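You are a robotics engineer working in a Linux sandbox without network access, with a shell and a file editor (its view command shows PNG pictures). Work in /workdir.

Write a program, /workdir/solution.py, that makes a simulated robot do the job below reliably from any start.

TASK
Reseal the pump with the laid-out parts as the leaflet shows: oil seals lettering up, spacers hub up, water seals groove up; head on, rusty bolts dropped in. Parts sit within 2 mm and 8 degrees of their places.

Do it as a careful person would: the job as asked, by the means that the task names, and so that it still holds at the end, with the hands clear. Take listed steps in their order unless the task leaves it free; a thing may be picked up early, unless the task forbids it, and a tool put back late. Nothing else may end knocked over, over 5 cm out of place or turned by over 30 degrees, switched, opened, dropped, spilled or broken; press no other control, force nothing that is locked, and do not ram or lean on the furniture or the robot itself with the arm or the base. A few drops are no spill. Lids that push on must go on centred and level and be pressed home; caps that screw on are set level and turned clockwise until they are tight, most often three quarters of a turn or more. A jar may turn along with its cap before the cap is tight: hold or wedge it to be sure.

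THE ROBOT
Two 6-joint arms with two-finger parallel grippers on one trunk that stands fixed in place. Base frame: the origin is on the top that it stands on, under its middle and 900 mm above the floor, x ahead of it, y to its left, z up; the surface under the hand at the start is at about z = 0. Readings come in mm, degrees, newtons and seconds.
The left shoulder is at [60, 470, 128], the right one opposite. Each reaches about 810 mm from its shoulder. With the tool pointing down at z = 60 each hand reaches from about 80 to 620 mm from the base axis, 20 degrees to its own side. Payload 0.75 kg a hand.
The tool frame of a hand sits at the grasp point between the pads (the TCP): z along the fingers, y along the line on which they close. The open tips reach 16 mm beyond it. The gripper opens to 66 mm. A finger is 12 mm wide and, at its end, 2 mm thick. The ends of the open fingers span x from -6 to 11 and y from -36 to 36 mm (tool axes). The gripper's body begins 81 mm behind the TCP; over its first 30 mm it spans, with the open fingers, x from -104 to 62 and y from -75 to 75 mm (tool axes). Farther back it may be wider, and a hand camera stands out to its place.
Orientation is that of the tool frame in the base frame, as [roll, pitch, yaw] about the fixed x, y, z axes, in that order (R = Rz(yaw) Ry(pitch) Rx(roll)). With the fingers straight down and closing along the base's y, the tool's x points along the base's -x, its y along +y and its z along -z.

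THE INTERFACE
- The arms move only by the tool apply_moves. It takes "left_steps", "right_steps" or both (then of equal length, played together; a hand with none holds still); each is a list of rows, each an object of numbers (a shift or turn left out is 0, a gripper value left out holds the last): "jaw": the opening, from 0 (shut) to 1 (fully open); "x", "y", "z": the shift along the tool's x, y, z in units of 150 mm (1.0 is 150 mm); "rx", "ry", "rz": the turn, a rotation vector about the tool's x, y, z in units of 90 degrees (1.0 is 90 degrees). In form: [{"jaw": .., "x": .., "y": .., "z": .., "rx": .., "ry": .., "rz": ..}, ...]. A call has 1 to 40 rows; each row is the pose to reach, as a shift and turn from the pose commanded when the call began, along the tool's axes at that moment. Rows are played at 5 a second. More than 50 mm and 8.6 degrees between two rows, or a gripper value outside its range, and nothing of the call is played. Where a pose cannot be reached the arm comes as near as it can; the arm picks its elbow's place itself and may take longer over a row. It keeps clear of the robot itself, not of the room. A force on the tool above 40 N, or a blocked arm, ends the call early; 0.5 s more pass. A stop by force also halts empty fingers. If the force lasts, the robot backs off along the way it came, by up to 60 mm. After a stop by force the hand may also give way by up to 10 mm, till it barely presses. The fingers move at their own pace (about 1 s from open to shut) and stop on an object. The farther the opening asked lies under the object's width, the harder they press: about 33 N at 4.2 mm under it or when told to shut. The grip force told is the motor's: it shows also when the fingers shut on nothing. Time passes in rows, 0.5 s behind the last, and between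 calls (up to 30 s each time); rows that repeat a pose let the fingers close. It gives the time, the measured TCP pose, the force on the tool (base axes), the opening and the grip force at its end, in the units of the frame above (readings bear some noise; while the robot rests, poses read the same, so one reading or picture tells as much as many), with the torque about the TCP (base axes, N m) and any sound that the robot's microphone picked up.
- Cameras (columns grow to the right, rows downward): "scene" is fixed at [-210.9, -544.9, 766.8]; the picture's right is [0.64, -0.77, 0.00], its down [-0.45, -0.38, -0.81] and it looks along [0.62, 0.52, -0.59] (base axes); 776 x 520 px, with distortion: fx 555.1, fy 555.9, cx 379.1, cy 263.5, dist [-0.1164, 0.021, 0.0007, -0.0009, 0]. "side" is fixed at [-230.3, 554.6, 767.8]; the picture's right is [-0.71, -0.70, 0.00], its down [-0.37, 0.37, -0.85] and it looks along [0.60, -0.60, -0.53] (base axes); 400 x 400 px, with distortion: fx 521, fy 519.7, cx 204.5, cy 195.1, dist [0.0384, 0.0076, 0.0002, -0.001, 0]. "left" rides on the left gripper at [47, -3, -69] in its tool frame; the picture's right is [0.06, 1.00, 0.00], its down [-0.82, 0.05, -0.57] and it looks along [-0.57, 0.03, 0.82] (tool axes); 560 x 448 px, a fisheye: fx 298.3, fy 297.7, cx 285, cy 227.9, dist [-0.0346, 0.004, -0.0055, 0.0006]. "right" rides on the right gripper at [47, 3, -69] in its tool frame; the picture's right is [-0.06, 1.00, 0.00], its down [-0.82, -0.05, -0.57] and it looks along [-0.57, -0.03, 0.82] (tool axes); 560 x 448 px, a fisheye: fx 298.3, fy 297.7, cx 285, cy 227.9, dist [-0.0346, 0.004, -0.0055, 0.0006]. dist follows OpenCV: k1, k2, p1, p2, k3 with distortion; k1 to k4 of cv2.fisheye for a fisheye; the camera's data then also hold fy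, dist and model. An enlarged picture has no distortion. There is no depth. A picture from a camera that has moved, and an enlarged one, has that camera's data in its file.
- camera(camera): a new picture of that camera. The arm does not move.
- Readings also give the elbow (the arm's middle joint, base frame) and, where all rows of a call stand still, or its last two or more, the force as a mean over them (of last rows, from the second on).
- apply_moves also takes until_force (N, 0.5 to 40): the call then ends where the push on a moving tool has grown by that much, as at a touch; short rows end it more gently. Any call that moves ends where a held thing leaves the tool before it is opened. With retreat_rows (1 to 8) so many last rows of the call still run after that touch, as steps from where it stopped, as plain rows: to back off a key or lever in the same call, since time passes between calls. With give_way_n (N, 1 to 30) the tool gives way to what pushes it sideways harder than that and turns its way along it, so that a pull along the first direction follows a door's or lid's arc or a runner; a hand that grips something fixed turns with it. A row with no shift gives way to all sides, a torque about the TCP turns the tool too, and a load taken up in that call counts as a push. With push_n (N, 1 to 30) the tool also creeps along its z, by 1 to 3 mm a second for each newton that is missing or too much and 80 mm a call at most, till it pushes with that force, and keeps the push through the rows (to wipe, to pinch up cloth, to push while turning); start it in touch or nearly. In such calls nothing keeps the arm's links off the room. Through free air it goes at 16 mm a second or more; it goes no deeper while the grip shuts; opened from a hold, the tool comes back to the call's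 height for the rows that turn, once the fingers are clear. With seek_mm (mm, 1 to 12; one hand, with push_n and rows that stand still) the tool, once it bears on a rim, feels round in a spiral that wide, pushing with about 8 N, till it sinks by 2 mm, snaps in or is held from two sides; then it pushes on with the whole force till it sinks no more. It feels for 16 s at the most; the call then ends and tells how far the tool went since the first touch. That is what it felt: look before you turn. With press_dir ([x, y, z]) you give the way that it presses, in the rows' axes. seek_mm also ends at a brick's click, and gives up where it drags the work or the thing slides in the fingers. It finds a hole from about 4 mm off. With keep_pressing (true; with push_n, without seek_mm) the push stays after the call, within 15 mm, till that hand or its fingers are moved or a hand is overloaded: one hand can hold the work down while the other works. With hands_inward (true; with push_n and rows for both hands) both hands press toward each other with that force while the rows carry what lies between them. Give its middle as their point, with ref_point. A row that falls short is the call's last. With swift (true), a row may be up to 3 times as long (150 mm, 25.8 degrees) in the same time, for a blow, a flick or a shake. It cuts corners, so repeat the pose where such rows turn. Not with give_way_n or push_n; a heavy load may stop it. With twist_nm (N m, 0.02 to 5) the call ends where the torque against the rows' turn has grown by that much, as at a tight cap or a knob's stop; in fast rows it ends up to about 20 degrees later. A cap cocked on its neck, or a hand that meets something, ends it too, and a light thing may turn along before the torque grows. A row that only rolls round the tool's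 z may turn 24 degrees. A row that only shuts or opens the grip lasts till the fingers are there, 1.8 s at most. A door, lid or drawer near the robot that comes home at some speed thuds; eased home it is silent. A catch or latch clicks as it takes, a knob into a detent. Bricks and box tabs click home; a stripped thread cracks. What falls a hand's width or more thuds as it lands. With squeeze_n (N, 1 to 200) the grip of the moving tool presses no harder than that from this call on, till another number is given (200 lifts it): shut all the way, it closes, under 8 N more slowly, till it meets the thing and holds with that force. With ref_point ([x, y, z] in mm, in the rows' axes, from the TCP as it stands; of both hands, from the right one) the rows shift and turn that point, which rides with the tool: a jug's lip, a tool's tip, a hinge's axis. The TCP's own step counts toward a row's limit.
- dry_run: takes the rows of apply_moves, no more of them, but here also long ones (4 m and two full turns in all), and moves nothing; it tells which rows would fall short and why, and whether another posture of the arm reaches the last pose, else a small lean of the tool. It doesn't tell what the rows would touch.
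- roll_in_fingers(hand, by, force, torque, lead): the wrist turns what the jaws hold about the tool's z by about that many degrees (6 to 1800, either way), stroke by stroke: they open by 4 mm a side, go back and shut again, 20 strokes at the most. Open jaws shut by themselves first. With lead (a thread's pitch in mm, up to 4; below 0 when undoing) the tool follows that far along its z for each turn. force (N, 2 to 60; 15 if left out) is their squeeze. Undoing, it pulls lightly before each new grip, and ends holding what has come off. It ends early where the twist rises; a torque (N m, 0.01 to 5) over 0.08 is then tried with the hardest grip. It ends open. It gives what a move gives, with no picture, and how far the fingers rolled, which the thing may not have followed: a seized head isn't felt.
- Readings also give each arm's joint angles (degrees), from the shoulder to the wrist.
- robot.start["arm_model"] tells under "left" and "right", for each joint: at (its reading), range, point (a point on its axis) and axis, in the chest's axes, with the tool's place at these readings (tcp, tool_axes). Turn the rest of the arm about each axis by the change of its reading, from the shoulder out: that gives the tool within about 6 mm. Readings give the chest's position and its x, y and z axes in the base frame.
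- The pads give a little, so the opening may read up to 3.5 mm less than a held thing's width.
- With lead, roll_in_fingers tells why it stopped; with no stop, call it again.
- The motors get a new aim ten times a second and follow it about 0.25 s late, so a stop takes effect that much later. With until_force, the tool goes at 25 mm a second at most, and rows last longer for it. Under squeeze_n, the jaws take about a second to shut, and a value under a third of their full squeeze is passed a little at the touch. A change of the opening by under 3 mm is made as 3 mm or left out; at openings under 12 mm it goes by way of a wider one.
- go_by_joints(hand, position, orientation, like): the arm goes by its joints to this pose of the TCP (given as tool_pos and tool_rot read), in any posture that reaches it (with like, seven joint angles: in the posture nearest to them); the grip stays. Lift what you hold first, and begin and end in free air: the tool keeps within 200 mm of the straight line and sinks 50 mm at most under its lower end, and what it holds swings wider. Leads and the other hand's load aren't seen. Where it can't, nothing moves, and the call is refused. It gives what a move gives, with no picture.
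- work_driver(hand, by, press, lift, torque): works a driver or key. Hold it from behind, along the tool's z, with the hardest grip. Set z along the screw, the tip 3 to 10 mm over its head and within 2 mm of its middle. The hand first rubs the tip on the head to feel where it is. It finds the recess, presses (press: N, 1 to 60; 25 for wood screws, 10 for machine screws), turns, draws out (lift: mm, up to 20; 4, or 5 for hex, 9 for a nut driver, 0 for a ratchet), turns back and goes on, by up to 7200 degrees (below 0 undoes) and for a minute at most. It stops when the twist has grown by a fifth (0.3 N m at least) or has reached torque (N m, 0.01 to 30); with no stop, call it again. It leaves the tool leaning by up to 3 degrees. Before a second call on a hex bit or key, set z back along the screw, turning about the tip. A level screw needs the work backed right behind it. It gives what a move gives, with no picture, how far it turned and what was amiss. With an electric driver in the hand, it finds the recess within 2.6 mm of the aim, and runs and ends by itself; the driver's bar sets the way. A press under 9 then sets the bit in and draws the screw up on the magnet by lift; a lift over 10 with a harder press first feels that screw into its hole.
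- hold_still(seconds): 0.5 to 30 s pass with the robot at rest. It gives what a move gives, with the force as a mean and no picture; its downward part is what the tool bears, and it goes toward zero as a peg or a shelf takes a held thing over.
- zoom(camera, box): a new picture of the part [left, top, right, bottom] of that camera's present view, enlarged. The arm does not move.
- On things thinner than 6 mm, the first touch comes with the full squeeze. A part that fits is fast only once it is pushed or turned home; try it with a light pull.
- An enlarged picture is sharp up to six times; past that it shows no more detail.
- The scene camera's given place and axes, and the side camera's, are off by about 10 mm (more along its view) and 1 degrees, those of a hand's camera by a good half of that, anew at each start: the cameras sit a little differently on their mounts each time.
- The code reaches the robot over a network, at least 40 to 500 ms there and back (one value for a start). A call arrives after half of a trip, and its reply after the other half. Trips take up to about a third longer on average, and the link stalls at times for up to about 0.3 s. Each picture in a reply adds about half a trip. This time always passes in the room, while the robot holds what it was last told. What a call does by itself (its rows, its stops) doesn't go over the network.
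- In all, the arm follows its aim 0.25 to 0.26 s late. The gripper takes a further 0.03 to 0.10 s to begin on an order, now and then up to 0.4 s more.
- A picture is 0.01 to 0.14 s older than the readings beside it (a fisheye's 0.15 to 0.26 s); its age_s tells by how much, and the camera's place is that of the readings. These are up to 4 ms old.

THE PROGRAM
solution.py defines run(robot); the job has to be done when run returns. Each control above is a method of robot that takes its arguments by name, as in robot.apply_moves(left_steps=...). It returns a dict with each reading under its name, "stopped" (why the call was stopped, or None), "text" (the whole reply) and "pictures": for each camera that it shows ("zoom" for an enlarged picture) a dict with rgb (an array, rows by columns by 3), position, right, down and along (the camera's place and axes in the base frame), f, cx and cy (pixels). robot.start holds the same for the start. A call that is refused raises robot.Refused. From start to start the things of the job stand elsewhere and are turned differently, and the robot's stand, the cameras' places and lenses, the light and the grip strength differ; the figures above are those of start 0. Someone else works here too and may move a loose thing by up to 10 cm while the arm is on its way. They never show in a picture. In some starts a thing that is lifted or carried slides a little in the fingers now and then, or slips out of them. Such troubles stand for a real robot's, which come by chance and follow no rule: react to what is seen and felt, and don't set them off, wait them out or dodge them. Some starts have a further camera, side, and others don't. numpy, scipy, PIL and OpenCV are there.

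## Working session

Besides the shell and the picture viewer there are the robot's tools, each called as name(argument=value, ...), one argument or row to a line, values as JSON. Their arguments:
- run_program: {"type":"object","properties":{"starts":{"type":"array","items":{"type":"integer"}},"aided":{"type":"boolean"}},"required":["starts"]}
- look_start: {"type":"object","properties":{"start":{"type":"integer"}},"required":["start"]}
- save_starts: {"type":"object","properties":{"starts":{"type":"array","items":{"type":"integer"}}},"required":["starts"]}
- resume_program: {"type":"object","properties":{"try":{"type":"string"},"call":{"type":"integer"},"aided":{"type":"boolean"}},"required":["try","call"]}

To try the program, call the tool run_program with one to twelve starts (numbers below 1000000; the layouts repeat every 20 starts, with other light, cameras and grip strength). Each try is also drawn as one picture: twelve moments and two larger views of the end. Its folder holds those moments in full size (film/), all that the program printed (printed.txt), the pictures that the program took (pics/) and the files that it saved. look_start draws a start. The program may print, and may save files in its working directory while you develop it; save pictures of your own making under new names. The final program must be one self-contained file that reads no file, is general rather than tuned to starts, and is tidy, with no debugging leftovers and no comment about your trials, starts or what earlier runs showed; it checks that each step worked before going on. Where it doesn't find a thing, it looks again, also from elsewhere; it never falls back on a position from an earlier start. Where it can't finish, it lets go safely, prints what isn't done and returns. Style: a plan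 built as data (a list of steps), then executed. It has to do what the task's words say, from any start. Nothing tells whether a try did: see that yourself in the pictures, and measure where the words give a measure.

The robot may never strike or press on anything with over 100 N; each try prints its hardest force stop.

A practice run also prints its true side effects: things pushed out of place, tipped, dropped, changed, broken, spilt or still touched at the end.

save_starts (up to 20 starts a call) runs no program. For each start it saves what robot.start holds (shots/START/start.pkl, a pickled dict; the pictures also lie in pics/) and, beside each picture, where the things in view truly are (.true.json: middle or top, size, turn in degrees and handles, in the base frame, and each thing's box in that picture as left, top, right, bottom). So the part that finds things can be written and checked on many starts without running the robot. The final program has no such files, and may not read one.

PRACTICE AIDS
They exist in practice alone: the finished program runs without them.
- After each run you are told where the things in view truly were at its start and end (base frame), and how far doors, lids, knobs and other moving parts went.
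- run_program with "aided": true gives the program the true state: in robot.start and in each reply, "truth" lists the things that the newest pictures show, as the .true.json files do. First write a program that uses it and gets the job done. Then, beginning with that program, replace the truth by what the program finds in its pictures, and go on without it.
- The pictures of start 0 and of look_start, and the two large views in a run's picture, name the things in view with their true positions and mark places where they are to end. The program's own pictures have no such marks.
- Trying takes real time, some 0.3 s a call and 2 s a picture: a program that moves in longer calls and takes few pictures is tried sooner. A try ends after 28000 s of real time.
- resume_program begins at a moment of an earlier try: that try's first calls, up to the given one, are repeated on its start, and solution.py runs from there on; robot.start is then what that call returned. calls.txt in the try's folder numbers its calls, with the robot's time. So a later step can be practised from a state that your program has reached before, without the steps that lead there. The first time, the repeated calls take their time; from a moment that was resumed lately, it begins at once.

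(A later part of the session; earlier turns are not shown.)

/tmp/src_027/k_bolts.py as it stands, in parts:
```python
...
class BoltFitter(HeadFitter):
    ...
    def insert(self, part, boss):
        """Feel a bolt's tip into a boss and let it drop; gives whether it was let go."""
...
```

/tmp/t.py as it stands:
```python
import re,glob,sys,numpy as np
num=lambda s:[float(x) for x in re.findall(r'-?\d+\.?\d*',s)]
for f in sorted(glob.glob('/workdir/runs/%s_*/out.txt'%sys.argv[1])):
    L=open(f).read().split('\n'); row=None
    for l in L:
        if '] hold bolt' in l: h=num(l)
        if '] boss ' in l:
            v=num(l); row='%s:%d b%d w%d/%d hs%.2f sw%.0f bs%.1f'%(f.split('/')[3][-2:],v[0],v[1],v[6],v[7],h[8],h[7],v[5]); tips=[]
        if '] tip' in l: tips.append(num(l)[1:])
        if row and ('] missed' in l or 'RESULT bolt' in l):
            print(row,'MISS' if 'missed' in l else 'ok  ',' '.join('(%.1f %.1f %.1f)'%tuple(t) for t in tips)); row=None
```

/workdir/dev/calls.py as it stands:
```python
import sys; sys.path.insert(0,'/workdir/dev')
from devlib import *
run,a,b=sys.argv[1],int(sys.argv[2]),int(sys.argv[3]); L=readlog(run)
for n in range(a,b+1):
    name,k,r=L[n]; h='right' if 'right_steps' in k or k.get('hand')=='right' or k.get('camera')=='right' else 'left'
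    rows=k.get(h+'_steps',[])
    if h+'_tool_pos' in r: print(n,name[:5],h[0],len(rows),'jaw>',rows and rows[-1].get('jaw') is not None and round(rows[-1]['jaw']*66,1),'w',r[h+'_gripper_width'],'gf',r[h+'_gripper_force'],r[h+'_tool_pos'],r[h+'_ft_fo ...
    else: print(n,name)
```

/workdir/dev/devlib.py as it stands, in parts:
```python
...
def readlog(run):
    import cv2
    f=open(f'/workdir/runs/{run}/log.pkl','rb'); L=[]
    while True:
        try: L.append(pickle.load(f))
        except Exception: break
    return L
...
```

View /tmp/m.png

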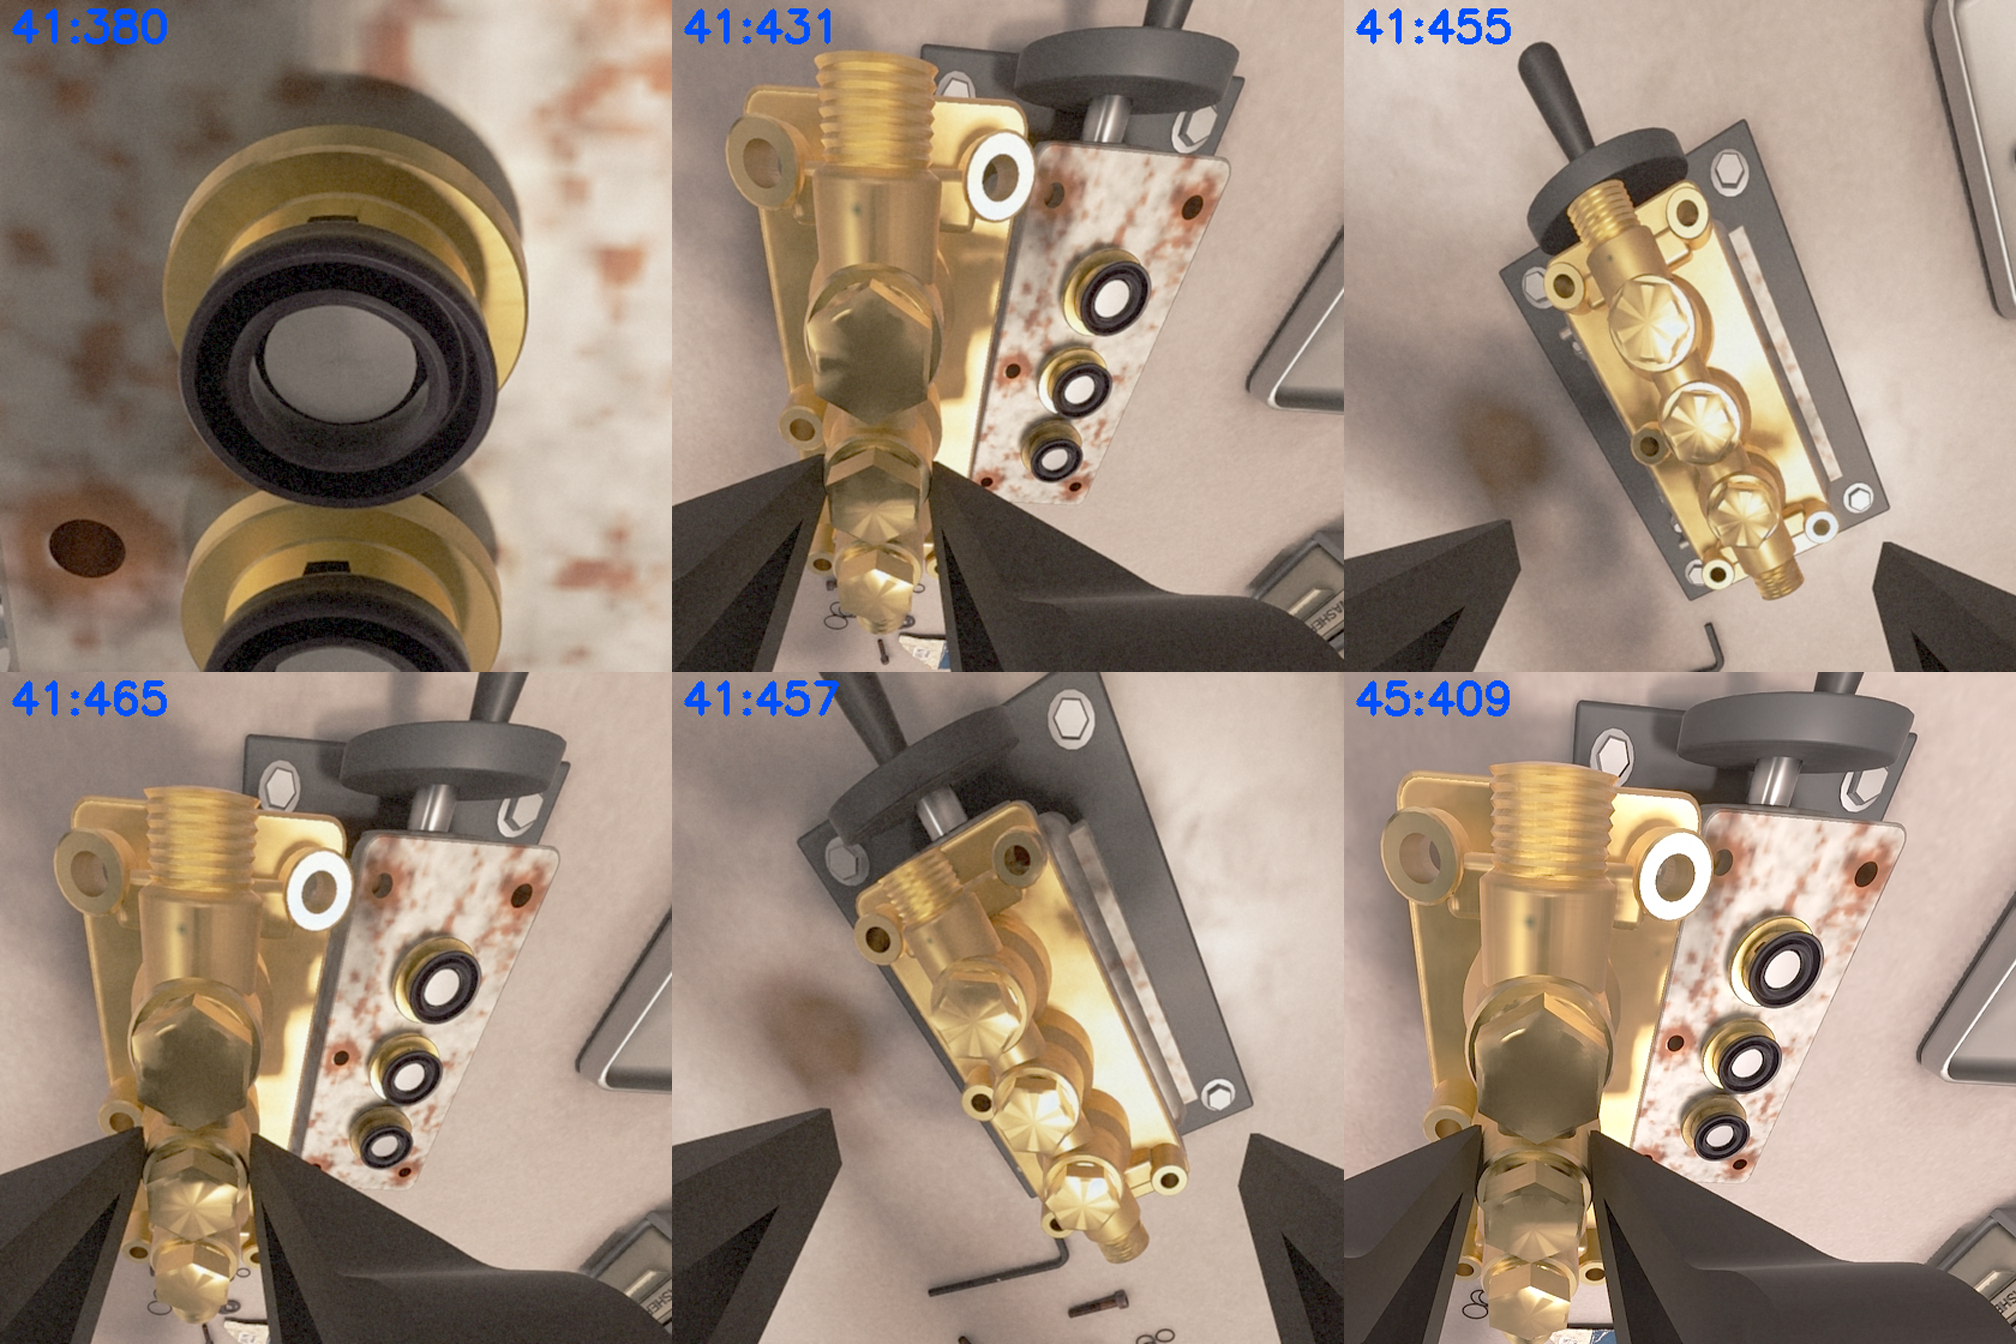

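```bash
cd /workdir; /tmp/seg.sh 030_start42 615 640 200; python dev/calls.py 030_start42 624 636; python - <<'E'
import sys; sys.path.insert(0,'/workdir/dev')
from devlib import *
L=readlog('030_start42')
for n in range(626,635):
    print(n,L[n][0],[l[:260] for l in L[n][2]['text'].split('\n') if 'reach' in l or 'row' in l][:2], L[n][2].get('left_joint angles'))
E
cat dev/src/k_bolts.py dev/src/z_plan.py
```

```text
[616] tip [0.26 -0.48 -5.05]
[617] tip [0.35 -0.3 -5.53]
[618] tip [0.85 0.6 -5.89]
[619] tip [0.42 2.16 -6.33]
[620] tip [0.14 0.7 -11. ]
[621] shank True 0.00
[625] standing 0.32 0.49
[625] RESULT bolt 4 standing
[625] CHECKPOINT b
[625] === STEP all bolts down t 1439 real 2790 cpu 49
[628] standing 0.37 0.62
[634] FAILED Failed('the left arm was stopped on its way')
624 apply l 2 jaw> 30.0 w 30.1 gf 0.1 [336.1, 160.5, 154.1] [-2.7, 9.1, 0.4]  []
625 zoom
626 apply l 35 jaw> 30.0 w 30.1 gf 0.0 [384.8, 192.9, 178.9] [-7.1, 5.0, -1.0]  []
627 apply l 17 jaw> 30.0 w 30.1 gf 0.0 [431.6, 204.3, 140.7] [1.7, -0.9, 4.7]  []
628 zoom
629 apply l 12 jaw> 30.0 w 30.1 gf 0.1 [460.2, 279.4, 141.4] [-20.1, 4.5, -1.8]  []
630 go_by l 0 jaw> [] w 30.1 gf 0.0 [460.1, 279.8, 141.6] [-6.3, 1.8, -3.1]  []
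631 apply l 4 jaw> 30.0 w 30.1 gf 0.1 [460.6, 280.5, 140.9] [3.1, -1.7, 0.8]  []
632 go_by l 0 jaw> [] w 30.1 gf 0.1 [460.5, 280.6, 141.0] [-7.0, 2.1, -2.2]  []
633 apply l 4 jaw> 30.0 w 30.1 gf 0.0 [460.2, 281.1, 140.5] [15.2, -3.1, 1.8]  []
634 go_by l 0 jaw> [] w 30.1 gf 0.0 [460.2, 281.2, 140.5] [-0.1, 0.0, -1.5]  []
635 apply l 18 jaw> False w 30.1 gf 0.0 [272.9, 424.6, 239.6] [6.7, -3.0, 5.8]  []
636 apply r 4 jaw> False w 17.0 gf 0.0 [268.8, -419.9, 237.9] [-1.8, 0.8, -3.7]  []
626 apply_moves [] [30.2, 21.0, 0.0, 74.4, 22.6, 97.1, 43.8]
627 apply_moves [] [16.7, 24.4, 0.0, 85.9, 48.0, 84.2, 70.1]
628 zoom [] None
629 apply_moves ['left hand out of reach, approached as far as the arm can: row 10 (row 10: joint 5 at its end (1 is at the shoulder); short by 5.0 mm and 2.0 degrees)'] [13.4, 47.0, 0.0, 47.4, 34.8, 125.4, 51.8]
630 go_by_joints [] [13.4, 47.1, 0.0, 47.3, 34.7, 125.5, 51.8]
631 apply_moves ['left hand out of reach, approached as far as the arm can: row 2 (row 2: joint 5 at its end (1 is at the shoulder); short by 6.0 mm and 1.0 degrees)'] [13.4, 47.1, 0.0, 47.3, 34.4, 125.5, 51.2]
632 go_by_joints [] [13.4, 47.1, 0.0, 47.3, 34.3, 125.6, 51.2]
633 apply_moves ['left hand out of reach, approached as far as the arm can: row 2 (row 2: joint 5 at its end (1 is at the shoulder); short by 5.0 mm and 1.0 degrees)'] [13.4, 47.0, 0.0, 47.5, 34.2, 125.5, 51.0]
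634 go_by_joints [] [13.4, 47.0, 0.0, 47.5, 34.2, 125.5, 51.0]
# ---------------------------------------------------------------- dropping the bolts in

BOLT_TILT = 18.0
# Places of a bolt's tip at a boss: mm toward its low side, mm up, share of the tilt.
SIGHTED, DIPPED, SUNK = (10, 32, 1), (-1.8, -2.5, 1), (0, -12, 0)
# Where the tip is set down, try after try: mm aside, mm short of the hole's middle, mm pressed.
BOLT_TRIES = [(0, 1.8, 4.5), (0, 2.4, 5.5), (1.0, 1.8, 4.5), (-1.0, 1.8, 4.5)]
STANDING_BOLT = BOSS_HEIGHT + 16


class BoltFitter(HeadFitter):
    """Drops bolts into the head's bosses."""

    @property
    def head(self):
        return next(part for part in self.parts if part.kind == "head")

    def bolt_over(self, part, boss, way, side, beyond, up, share):
        """The tool's pose that holds a bolt's tip over a boss.

        The bolt leans toward one finger, for it would swivel if it leant any other way.
        """
        low, rot = side * rot_z(way)[:, 1], attitude(way + 180)
        rot = turn(np.cross(UP, low) * share * BOLT_TILT) @ swing(rot @ part.hold.rot[:, 2], UP) @ rot
        return pose_at(boss + beyond * low + up * UP, part.hold(-BOLT_LENGTH * UP), rot)

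    def approach(self, part, boss):
        """The hand's heading and the side to which the bolt leans; None if this grip allows none."""
        def nearness(option):
            poses = option[1]
            tilted, deep = (self.head.pose.inv() @ pose for pose in poses[1:])
            gaps = [gap_to_head(tilted(finger_points(10)), STANDING_BOLT).min() - 4,
                    gap_to_head(tilted(part.hold(np.outer((3, -3, -9, -15), UP)))).min() - 9,
                    gap_to_head(deep(finger_points(14)), STANDING_BOLT).min() - 1]
            clear = min(gaps) > -3.7 and all(clearance.clear(pose(BODY), 5) for pose in poses)
            return 4 * sum(max(0, 1.5 - gap) for gap in gaps) if clear else math.inf

        arm, clearance, options = self.left, Clearance(self.bench, 14), []
        for way, side in product(range(-180, 180, 5), (-1, 1)):
            poses = [self.bolt_over(part, boss, way, side, *step) for step in (SIGHTED, DIPPED, SUNK)]
            options.append((0.5 * sum(arm.strain(arm.joints(pose)) for pose in poses), poses, way, side))
        best = cheapest(options, nearness)
        return best and best[2:]

    def sight_bolt(self, part, index):
        """Measure the held bolt and its boss in one picture; gives the approach, or None for a poor grip."""
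        arm, boss = self.left, self.bosses[index]
        approach = self.approach(part, boss)
        if approach is None:
            return None
        self.go(arm, self.bolt_over(part, boss, *approach, *SIGHTED), load=load_points(part))
        self.check_held(part, arm)
        picture = arm.zoom(np.r_[[boss], arm.true_pose()(load_points(part))], 10)
        if self.measure_hold(part, arm, picture) < HELD or not suits_fitting(part):
            return None
        fit = see_boss(picture, boss, 4.5)
        note("boss", index, fit.pose.p - boss, fit.share, approach, arm.q)
        if fit.share > 0.6:
            boss[:] = fit.pose.p
        return approach

    def hook_in(self, part, index, approach, attempt):
        """Dip the low edge of a bolt's tip into a boss, draw it across and stand it up; gives whether it is in."""
        arm, boss, tip = self.left, self.bosses[index], part.hold(-BOLT_LENGTH * UP)
        aside, back, press = BOLT_TRIES[attempt % len(BOLT_TRIES)]
        at = partial(self.bolt_over, part, boss + aside * rot_z(approach[0])[:, 0], *approach)
        outward = unit((boss - arm.kin.shoulder) * [1, 1, 0])

        def beyond_and_up():
            offset = (arm.true_pose()(tip) - boss) @ rot_z(approach[0])
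            note("tip", offset * [1, approach[1], 1])
            return approach[1] * offset[1], offset[2]

        note("try", attempt, aside, back, press)
        arm.move(at(3 - back, 12, 1), at(-back, 8, 1), at(-back, 5, 1), pace=5)
        arm.align(tip, at(-back, 0, 1)(tip) - 0.6 * outward, 0.7, 4)
        arm.lower(tip, boss[2] - press, 1.5, rest=2)
        up = beyond_and_up()[1]
        for draw in (1, 2.5, 4.5, 7):
            arm.drag(tip, at(draw, min(up - 2, -press), 1)(tip))
            beyond, up = beyond_and_up()
            if beyond > -0.2:
                break
        arm.move(at(draw + 1, -5, 0.5), at(draw + 0.5, -7, 0), pace=1.5, rest=2)
        if beyond_and_up()[1] < -1.5:
            arm.move(at(*SUNK), pace=1.5, rest=2)
            if beyond_and_up()[1] < -6.5 and shank_in_boss(arm.zoom(boss, 16), boss):
                return True
        note("missed", arm.zoom(boss, 16).jaw)
        arm.move(at(0, 8, 0), at(3, 18, 0.5), pace=5)
        return False

    def bolt_state(self, index):
        """Look at the bolt in a boss from where it was let go."""
        arm, boss, view = self.left, self.bosses[index], self.bolt_views[index]
        if norm(arm.true_pose().p - view.p) > 8:
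            self.go(arm, view, 30)
        return see_dropped_bolt(arm.zoom(boss + 12 * UP, 24), boss)

    def drop_bolt(self, part, index):
        arm = self.left
        self.bosses.setdefault(index, self.head.pose(HOLES[index] + BOSS_HEIGHT * UP))
        for attempt in range(4 * len(BOLT_TRIES)):
            if part.hold is None:
                self.fetch(part)
            approach = self.sight_bolt(part, index)
            if approach and self.hook_in(part, index, approach, attempt):
                break
            if approach is None or (attempt + 1) % len(BOLT_TRIES) == 0:
                self.check_held(part, arm)
                self.put_down(part, arm)
        else:
            raise Failed("the bolt does not go into its hole")
        arm.grip(14)
        part.hold, part.pose = None, Pose(self.bosses[index], LEVEL)
        self.bolt_views[index] = arm.true_pose().shifted(14 * UP - 42 * rot_z(approach[0])[:, 0])
        arm.move(arm.true_pose().shifted(14 * UP), self.bolt_views[index], pace=8)
        arm.grip(30)
        state = self.bolt_state(index)
        note("RESULT bolt", index, state)
        if state == "empty":
            raise Lost("the bolt is not in its hole")

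    def work_head_about(self, end, attempt):
        """Twist the head to and fro by an outer tower, drawing it every way in turn, each time a little harder."""
        arm, phase = self.left, np.linspace(0, 2 * math.pi, 81)[1:]
        self.close_on_tower(self.head, arm, tower_grasp(-90, -5).shifted(30 * end * EY))
        start, way = arm.true_pose(), phase / 2 + attempt
        out = rot_z(heading(start.p - arm.kin.shoulder)) * min(1 + 0.3 * attempt, 2.2)
        petals = np.sin(2.5 * phase)[:, None] * np.c_[4 * np.cos(way), 11 * np.sin(way), 0 * way]
        arm.move(*[pose_at(start(TIP) + out @ petal, TIP, rot_z(twist) @ start.rot)
                   for petal, twist in zip(petals, 2 * np.sin(10 * phase))], rest=2)
        arm.relax()
        self.head.hold = None
        arm.grip(38)
        arm.rise(30)

    def settle_bolts(self):
        """Bolts stand on the pump's top where the head sits a little off; work it about till all have dropped."""
        standing = sorted(self.bolt_views)
        for attempt in range(16):
            note("STANDING", [(index, self.bolt_state(index)) for index in sorted(self.bolt_views)])
            while standing and self.bolt_state(standing[-1]) == "down":
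                standing.pop()
            if not standing:
                return
            end = np.sign(HOLES[standing[-1], 1])
            self.work_head_about(end if end and attempt % 3 < 2 else (-1) ** attempt, attempt)
        raise Failed("not all bolts drop into the pump")
# ---------------------------------------------------------------- the plan

class Mechanic(BoltFitter):
    """Carries out the steps of the plan."""

    def empty_hands(self):
        for part in self.parts:
            if part.hold is not None and part.kind == "head":
                self.set_head_back(part, self.active)
            elif part.hold is not None:
                self.put_down(part, self.active)

    def choose(self, kind):
        parts = [part for part in self.parts if part.kind == kind and not part.fitted]
        if not parts:
            raise Lost("no %s was found" % kind)
        return min(parts, key=lambda part: radial(part.middle - self.left.kin.shoulder))

    def perform(self, step):
        """Do one step; where something is not found, look round again and start the step anew."""
        trouble = None
        for _ in range(4):
            try:
                if trouble or self.pump is None:
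                    self.empty_hands()
                    self.take_stock()
                if step.kind is None:
                    return step.action(self)
                part = self.choose(step.kind)
                step.action(self, part, step.place)
                part.fitted = True
                return
            except Lost as lost:
                note("LOST", lost)
                trouble = lost
        raise trouble

    def stand_clear(self):
        self.empty_hands()
        for arm in self.arms:
            park(arm)


Step = namedtuple("Step", "name action kind place", defaults=(None, None))
PLAN = ([Step("oil seal on plunger %d" % (k + 1), Mechanic.thread_ring, "oil seal", k) for k in range(3)]
        + [Step("%s on plunger %d" % (kind, k + 1), Mechanic.thread_ring, kind, k) for k, kind in enumerate(SPACERS)]
        + [Step("water seal on plunger %d" % (k + 1), Mechanic.lay_ring, "water seal", k) for k in range(3)]
        + [Step("head on the pump", Mechanic.fit_head, "head")]
        + [Step("bolt in boss %d" % (k + 1), Mechanic.drop_bolt, "bolt", k) for k in range(5)]
        + [Step("all bolts down", Mechanic.settle_bolts)])


def run(robot):
    mechanic, steps = Mechanic(robot), list(PLAN)
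    try:
        while steps:
            mechanic.perform(steps[0])
            steps.pop(0)
    except Exception as trouble:
        print("Stopped: %s. Not done: %s." % (trouble, ", ".join(step.name for step in steps)))
    try:
        mechanic.stand_clear()
    except (Failed, robot.Refused) as trouble:
        print("The hands could not stand clear: %s." % trouble)
```

```bash
cd /workdir; for r in runs/027_* runs/028_* runs/029_* runs/030_*; do grep -H -E "LOST|not held|STOPPED" $r/out.txt | sed -E 's/runs\///; s/\/out.txt:/ /; s/stopped in row [0-9]+ //; s/;.*//; s/\(the read.*//' | cut -c1-110; done | awk '{k=$1; $1=""; a[k]=a[k] " |" $0} END{for(k in a) print k, substr(a[k],1,420)}' | sort | sed -E 's/STOPPED \((left|right) hand\): the held thing left the tool/LEFT-\1/g; s/the force on the tool passed its limit/F/g'
```

```text
027_start20  | [69] STOPPED (right hand): F at 40 N | [74] STOPPED (right hand): F at 40 N
027_start21  | [533] LOST the clean spacer is not where it lay | [718] LOST the water seal is not on its plunger | [769] LOST no water seal was found | [822] LOST no water seal was found | [873] LOST no water seal was found
027_start22  | [182] LOST the oil seal is not where it lay | [596] LOST the bolt is not where it lay
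027_start24  | [123] LOST no oil seal was found | [320] LEFT-left | [356] LEFT-right | [371] LEFT-left | [482] LOST the bolt is not where it lay
027_start25  | [231] LEFT-left | [330] LEFT-right | [342] LEFT-left | [370] LOST the head is not in the fingers
027_start26  | [165] LOST the scuffed spacer is not where it lay
027_start27  | [180] LEFT-left | [194] LOST the scuffed spacer is not where it lay | [236] LOST no scuffed spacer was found | [278] LOST no scuffed spacer was found | [320] LOST no scuffed spacer was found | [436] LEFT-left | [448] LEFT-left | [553] LOST the water seal is not on its plunger | [606] LOST no wate
027_start33  | [75] STOPPED (left hand): F at 40 N | [248] LOST the bolt is not where it lay
027_start36  | [75] STOPPED (right hand): F at 40 N | [81] STOPPED (right hand): F at 40 N | [83] STOPPED (right hand): F at 40 N
028_start24  | [164] LOST the bolt is not where it lay
029_start28  | [4] STOPPED (right hand): F at 40 N | [124] LOST the oil seal is not on its plunger | [244] LOST no oil seal was found | [288] LOST no oil seal was found | [332] LOST no oil seal was found | [376] LOST no oil seal was found | [380] LOST the scuffed spacer is not where it lay | [438] not held scuffed spacer 0.00 | [444] STOPPED (left hand): F
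029_start29  | [85] LOST the oil seal is not where it lay | [202] not held scuffed spacer 27.70 | [327] LEFT-left | [417] LEFT-left | [422] LOST the head is not in the fingers | [468] LOST the head is not where it stood | [514] LOST the head is not where it stood | [560] LOST the head is not where it stood
029_start30  | [179] not held scuffed spacer 0.00 | [313] LEFT-right | [413] STOPPED (right hand): F at 40 N
029_start31  | [230] not held clean spacer 28.10
029_start32  | [316] LEFT-left | [562] LOST the bolt is not where it lay | [744] LOST the bolt is not where it lay | [789] LOST the bolt is not where it lay
029_start34  | [204] LEFT-right | [205] not held clean spacer 0.00 | [589] LOST the bolt is not where it lay
029_start35  | [169] LOST the clean spacer is not where it lay | [213] LOST the clean spacer is not where it lay | [257] LOST the clean spacer is not where it lay | [301] LOST the clean spacer is not where it lay | [305] LOST the clean spacer is not where it lay | [349] LOST the clean spacer is not where it lay | [393] LOST the clean spacer is not where it lay | [437] LOST the clean spacer is not where it lay | [528] STOPPED (le
029_start37  | [84] LOST the oil seal is not where it lay | [245] not held clean spacer 3.00 | [264] not held clean spacer 3.20 | [277] not held clean spacer 0.00 | [293] not held clean spacer 0.90 | [302] not held clean spacer 0.00 | [402] LEFT-right
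029_start38  | [91] not held oil seal 0.00 | [97] LOST the oil seal is not where it lay | [243] LEFT-left | [245] not held clean spacer 0.00 | [336] not held clean spacer 28.10 | [355] not held clean spacer 28.10 | [376] not held clean spacer 28.10 | [398] not held clean spacer 28.10 | [425] LOST the clean spacer is not where it lay | [700] LEFT-left
029_start39  | [173] not held clean spacer 0.00 | [178] LOST the clean spacer is not where it lay | [250] LEFT-left | [251] not held clean spacer 0.00 | [256] LOST the clean spacer is not where it lay | [355] LEFT-left | [490] LEFT-right
029_start53  | [330] not held water seal 20.80 | [341] LEFT-left | [375] STOPPED (left hand): F at 40 N | [377] STOPPED (left hand): F at 40 N | [379] STOPPED (left hand): F at 40 N | [381] STOPPED (left hand): F at 40 N
029_start56  | [195] LEFT-left | [196] not held clean spacer 0.00 | [258] LEFT-left | [396] STOPPED (right hand): F at 40 N | [424] LOST the head is not in the fingers | [470] LOST the head is not where it stood | [516] LOST the head is not where it stood | [562] LOST the head is not where it stood
030_start30  | [414] STOPPED (right hand): F at 40 N
030_start34  | [291] not held water seal 19.90
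030_start35  | [68] LOST the oil seal is not where it lay | [259] not held clean spacer 0.00 | [263] LOST the clean spacer is not where it lay
030_start38  | [196] LEFT-right | [198] not held clean spacer 0.00 | [207] not held clean spacer 0.00 | [211] LOST the clean spacer is not where it lay
030_start40  | [168] LOST the scuffed spacer is not where it lay | [242] LEFT-left | [243] not held scuffed spacer 0.00 | [251] LOST the scuffed spacer is not on its plunger | [293] LOST no scuffed spacer was found | [335] LOST no scuffed spacer was found | [427] LOST the water seal is not on its plunger | [518] LOST the water seal is not on its plunger | [631] LOST the water seal is not o
030_start41  | [257] not held clean spacer 0.00
030_start43  | [128] LOST no oil seal was found | [255] not held clean spacer 0.00 | [259] LOST the clean spacer is not where it lay | [394] LEFT-right
030_start44  | [93] LOST the oil seal is not where it lay | [371] LEFT-right
030_start45  | [278] not held water seal 20.50
030_start46  | [204] LEFT-right | [205] not held clean spacer 0.00 | [218] not held clean spacer 0.00 | [222] LOST the clean spacer is not where it lay | [274] not held clean spacer 0.00 | [278] LOST the clean spacer is not where it lay | [333] not held clean spacer 0.00 | [343] STOPPED (right hand): F at 40 N | [345] not held clean spacer 1.90 | [350] 
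030_start47  | [216] not held clean spacer 0.00 | [220] LOST the clean spacer is not where it lay
```

```bash
cd /workdir; python /tmp/t.py 030 | tail -40 | cut -c1-170; grep -h -B1 -A0 "\] down" runs/030_*/out.txt | grep -A1 "relocate.*spacer" | grep down | sed -E 's/ +/ /g; s/\[ /[/g' | awk '{print $3,$4,$5,$6,$7,$8}' | tr '\n' ';'
```

```text
35:672 b3 w65/1 hs0.67 sw1 bs1.0 ok   (0.8 -0.4 -4.2) (0.8 -0.3 -4.4) (0.8 0.1 -4.7) (-0.0 2.8 -6.6) (-0.6 1.2 -11.8)
35:711 b4 w40/1 hs0.75 sw1 bs1.0 ok   (0.3 -1.0 -3.3) (0.4 -0.8 -3.4) (0.5 0.9 -3.6) (-0.4 2.1 -6.2) (-0.6 0.7 -12.6)
38:506 b0 w-125/1 hs0.63 sw1 bs1.0 ok   (0.1 -1.4 -5.7) (0.7 -0.2 -6.2) (1.3 0.9 -7.2) (1.6 2.6 -8.5) (1.6 1.3 -13.4)
38:529 b1 w-120/1 hs0.80 sw1 bs1.0 ok   (1.1 -0.9 -4.5) (0.9 -0.8 -4.8) (0.8 -0.6 -4.9) (0.6 1.0 -5.3) (0.3 4.0 -7.0) (0.8 1.8 -13.6)
38:571 b2 w45/1 hs0.73 sw1 bs1.0 ok   (0.0 -1.8 -0.3) (1.9 -0.6 -1.4) (3.8 0.5 -2.0) (1.5 1.4 -8.0) (0.9 -0.3 -13.1)
38:612 b3 w55/1 hs0.56 sw1 bs1.0 ok   (0.4 -1.6 -5.2) (0.6 -1.3 -5.4) (0.5 -0.6 -5.8) (0.8 1.2 -6.2) (0.2 2.5 -6.8) (-0.5 -0.0 -12.8)
38:656 b4 w55/1 hs0.58 sw1 bs1.0 ok   (0.2 -0.9 -6.7) (0.7 -0.7 -7.1) (0.7 -1.1 -7.5) (0.7 -0.1 -7.4) (0.8 2.1 -7.5) (0.7 0.6 -13.5)
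42:477 b0 w-115/1 hs0.74 sw1 bs1.0 ok   (-0.6 -0.3 -3.9) (1.2 0.2 -4.9) (1.1 2.1 -7.2) (0.7 0.9 -11.9)
42:504 b1 w-155/-1 hs0.72 sw1 bs1.0 ok   (0.6 -0.7 -2.8) (0.8 -0.6 -3.9) (1.4 -0.2 -4.5) (0.7 1.0 -7.7) (0.9 0.1 -12.1)
42:540 b2 w50/1 hs0.69 sw2 bs1.0 ok   (-0.1 -1.4 0.0) (-0.0 -0.4 -3.7) (0.4 -0.2 -4.3) (0.2 1.8 -6.3) (0.3 1.3 -12.2)
42:576 b3 w60/1 hs0.64 sw1 bs1.0 ok   (1.4 -3.4 -0.6) (1.4 -1.3 -1.5) (1.6 0.5 -3.6) (1.1 1.3 -6.1) (0.4 -0.1 -11.5)
42:610 b4 w50/1 hs0.62 sw1 bs1.0 ok   (0.3 -0.5 -5.0) (0.3 -0.3 -5.5) (0.8 0.6 -5.9) (0.4 2.2 -6.3) (0.1 0.7 -11.0)
43:554 b0 w-120/1 hs0.74 sw1 bs1.0 ok   (0.1 -1.2 -0.2) (-0.4 0.1 -3.6) (0.0 1.0 -7.6) (-0.1 -0.3 -12.8)
43:582 b1 w-120/1 hs0.78 sw0 bs1.0 ok   (0.4 -1.8 0.4) (0.1 0.3 -3.5) (0.5 1.1 -7.1) (-0.0 0.3 -11.7)
43:621 b2 w40/1 hs0.70 sw4 bs1.0 ok   (-0.7 -1.1 0.5) (-0.7 -0.5 0.2) (-0.1 1.1 -0.5) (-0.5 2.5 -8.1) (-0.7 1.6 -12.2)
43:662 b3 w65/1 hs0.69 sw2 bs1.0 MISS (0.2 -1.5 1.2) (0.4 -1.1 1.2) (1.1 0.2 0.4) (0.8 -0.4 0.8)
43:672 b3 w55/1 hs0.72 sw3 bs1.0 ok   (0.6 -2.1 0.8) (0.8 -1.1 0.5) (0.8 0.1 -0.2) (-0.1 1.8 -7.9) (-0.8 0.7 -13.8)
43:707 b4 w40/1 hs0.81 sw1 bs0.9 ok   (-0.1 -2.6 1.5) (0.3 -1.1 0.9) (0.3 0.6 -1.8) (0.1 1.5 -7.5) (-0.1 1.3 -12.0)
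44:478 b0 w-125/1 hs0.71 sw1 bs1.0 ok   (0.4 -1.6 -1.2) (0.4 0.3 -4.8) (0.9 1.5 -7.3) (1.0 1.0 -10.4)
44:500 b1 w-120/1 hs0.73 sw1 bs1.0 ok   (0.7 -2.0 0.1) (0.3 0.7 -3.6) (-0.0 1.6 -7.5) (0.3 1.2 -10.4)
44:538 b2 w45/1 hs0.73 sw1 bs0.9 MISS (0.1 -2.0 1.9) (1.2 -0.8 1.3) (1.7 0.9 0.7) (1.5 -0.8 1.5)
44:548 b2 w75/1 hs0.43 sw8 bs0.7 MISS (-0.1 -2.6 1.0) (0.5 -1.5 0.6) (0.9 -0.7 0.5) (2.3 0.9 -0.2) (-0.6 1.0 0.2)
44:560 b2 w70/1 hs0.75 sw8 bs0.8 ok   (0.9 -2.2 1.1) (2.1 -0.8 0.1) (2.8 0.8 -2.9) (2.1 1.6 -7.8) (0.7 0.7 -12.6)
44:603 b3 w55/1 hs0.74 sw1 bs0.9 ok   (0.5 -0.7 -2.9) (0.6 -0.6 -3.9) (0.7 -0.2 -4.6) (1.0 1.4 -4.7) (-0.6 2.5 -7.2) (-0.8 0.5 -12.4)
44:641 b4 w55/1 hs0.59 sw3 bs0.9 MISS (1.3 -1.7 1.8) (1.6 -1.4 1.5) (1.7 0.4 0.8) (1.7 -0.4 1.5)
44:654 b4 w65/1 hs0.60 sw5 bs0.6 ok   (1.3 -2.3 0.8) (1.4 -1.6 0.6) (1.4 -0.9 0.5) (2.5 1.3 -3.0) (0.8 1.7 -7.0) (-0.8 -0.2 -12.1)
45:450 b0 w-120/1 hs0.71 sw2 bs1.0 MISS (-0.5 -1.3 1.0) (-0.4 1.6 -0.4) (-0.7 2.0 -2.7) (0.2 2.8 -2.9)
45:463 b0 w20/-1 hs0.70 sw3 bs1.0 ok   (0.3 -1.4 0.8) (0.4 0.2 -2.0) (-0.1 0.9 -6.5) (0.2 0.1 -9.9)
45:488 b1 w-95/1 hs0.65 sw3 bs1.0 ok   (1.4 -1.5 1.7) (1.0 -0.3 -2.3) (2.4 0.3 -3.0) (1.9 0.6 -5.1) (1.3 -0.3 -9.6)
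45:526 b2 w45/1 hs0.64 sw1 bs1.0 ok   (-0.1 -2.0 1.9) (0.7 -1.1 1.5) (0.4 1.3 -1.8) (0.3 2.6 -6.5) (-0.0 1.3 -12.1)
45:563 b3 w50/1 hs0.65 sw2 bs0.9 MISS (1.9 -2.8 3.7) (2.4 -1.6 3.3) (2.3 -0.2 2.8) (1.7 -0.9 2.8)
45:572 b3 w5/-1 hs0.62 sw5 bs0.9 ok   (1.2 1.2 1.7) (0.9 1.0 -1.5) (0.0 0.9 -5.2) (-0.2 0.2 -9.7)
45:612 b4 w50/1 hs0.76 sw1 bs1.0 MISS (-0.2 -2.4 2.4) (0.6 -0.1 1.7) (0.6 -0.7 1.9)
45:623 b4 w55/1 hs0.72 sw2 bs0.9 ok   (-0.1 -1.9 2.3) (0.6 -0.3 1.5) (0.9 1.5 -1.9) (0.9 2.1 -5.9) (0.3 1.1 -11.6)
47:486 b0 w-120/1 hs0.67 sw0 bs1.0 ok   (-0.1 -0.7 0.4) (0.2 0.7 -3.2) (0.1 1.6 -7.2) (-0.0 0.7 -11.6)
47:520 b1 w-100/1 hs0.57 sw2 bs1.0 ok   (0.8 -0.8 -0.5) (1.1 1.0 -4.1) (0.8 1.6 -7.5) (0.3 1.2 -12.2)
47:545 b2 w60/1 hs0.78 sw0 bs1.0 MISS (0.2 -1.3 -0.1) (0.4 -0.1 -0.7) (0.1 0.5 -4.2) (0.2 -0.5 -4.4)
47:555 b2 w70/1 hs0.73 sw1 bs0.9 ok   (-0.1 -3.8 0.2) (0.7 -1.6 -0.5) (0.8 -0.6 -0.9) (0.9 2.0 -3.7) (1.5 3.0 -7.2) (-0.4 0.6 -12.5)
47:601 b3 w60/1 hs0.63 sw1 bs1.0 ok   (0.5 -1.9 0.6) (1.5 -0.4 0.1) (1.1 0.1 -3.9) (0.6 1.0 -6.5) (0.2 -0.3 -11.2)
47:636 b4 w55/1 hs0.69 sw2 bs1.0 ok   (1.7 -3.8 4.5) (2.4 -2.1 3.7) (2.8 -1.1 3.2) (3.2 0.8 2.8) (1.2 1.1 -5.8) (0.4 -0.8 -9.4)
[1.79 0.5 0.78] left -50 -10;[0.25 -0.55 0.49] left -130 -5;[-0.07 -0.52 0.4 ] right -40;[0.26 0.53 0.83] left -150 0;[-0.24 0.4 0.66] right 70 -45;[-0.38 1. -0.44] left -140 0;[0.15 -0.2 -0.43] left -130 0;[0.05 -0.18 0.62] right 10 -20;[0.7 -2.62 0.37] left -140 0;[0.74 1.07 0.62] left -30 0;[1.42 2.14 0.88] right 40 0;[1.56 -3.11 5.59] left -160 0;[0.23 -0.8 0.59] left -150 -5;[0.88 0.83 0.79] right -30 0;[0.35 0.05 0.51] left -160 0;[1.53 -1.3 0.42] left -50 0;[2.15 2.59 6.46] right -30 0;[3.26 3.44 5.98] right -30 0;[1.05 0.23 1.5 ] right -30;[1.75 0.62 0.01] left -150 -5;[-0.03 -0.22 1.18] right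 -50 0;[-0.16 -0.82 1.06] left -160 0;[1.23 0.29 0.6 ] right -50;[-0.25 -0.99 0.88] left -150 0;[0.02 0.09 0.44] left -150 0;[1.13 -0.4 0.75] left -50 -10;[0.46 0.08 0.73] right -60 0;[-0.3 0.18 0.73] left -160 0;[0.4 -0.56 0.48] left -50 -10;[1.28 0.34 0.65] right 20 -30;[1.81 -2.24 5.25] left 40 0;[0.56 1.21 0.77] left -20 -5;[0.82 0.85 0.67] right -30 0;[0.47 0.3 0.59] left -160 0;[-1.21 0.57 0.7 ] left -140;[0.3 -0.01 0.33] right -50 0;[1.11 -2.81 5.57] left -160 0;[2.5 1.93 0.76] right 10 0;[0.11 0.3 0.82] left -170 0;[0.39 0.33 0.49] right 10 -20;[0.98 -4.28 5.84] left -160 0;[0.85 -1.29 1.32] left -160 0;[0.38 -0.76 0.35] right -60 0;[-0.3 0.73 0.85] left -170 0;[1.47 -1.23 1.02] left -150 0;[0.3 0.22 0.66] left -130 0;[0.13 -0.65 1.21] right -50 0;[0.25 -1.12 0.62] left -160 0;[-0.79 -0.42 0.19] right -60 0;[0.37 -1.84 2.78] left -160 0;[0.65 -0.28 1.45] left -140 0;[0.76 -0.53 2.04] left -50 -10;[0.57 -1.23 0.55] left -70 -10;[-0.55 -0.02 0.79] left -120 0;[2.15 2.46 5.62] right -20 0;[1.96 2.4 5.55] right -20 0;[1.55 2.53 5.74] right -20 0;[2.78 3.36 5.95] right -20 0;[2.17 2.73 5.72] right -20 0;[1.94 3.24 6.47] right -20 0;[0.32 -0.83 0.74] left -70 -10;[0.92 -0.09 0.41] left -90 0;[0.15 -0.6 0.71] left -140 0;[-0.46 -0.1 0.91] left -60 -10;[1.66 3.33 5.12] right -30 0;[-0.28 0.25 0.34] right -30 0;[0.26 -0.85 0.89] left -160 0;
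```

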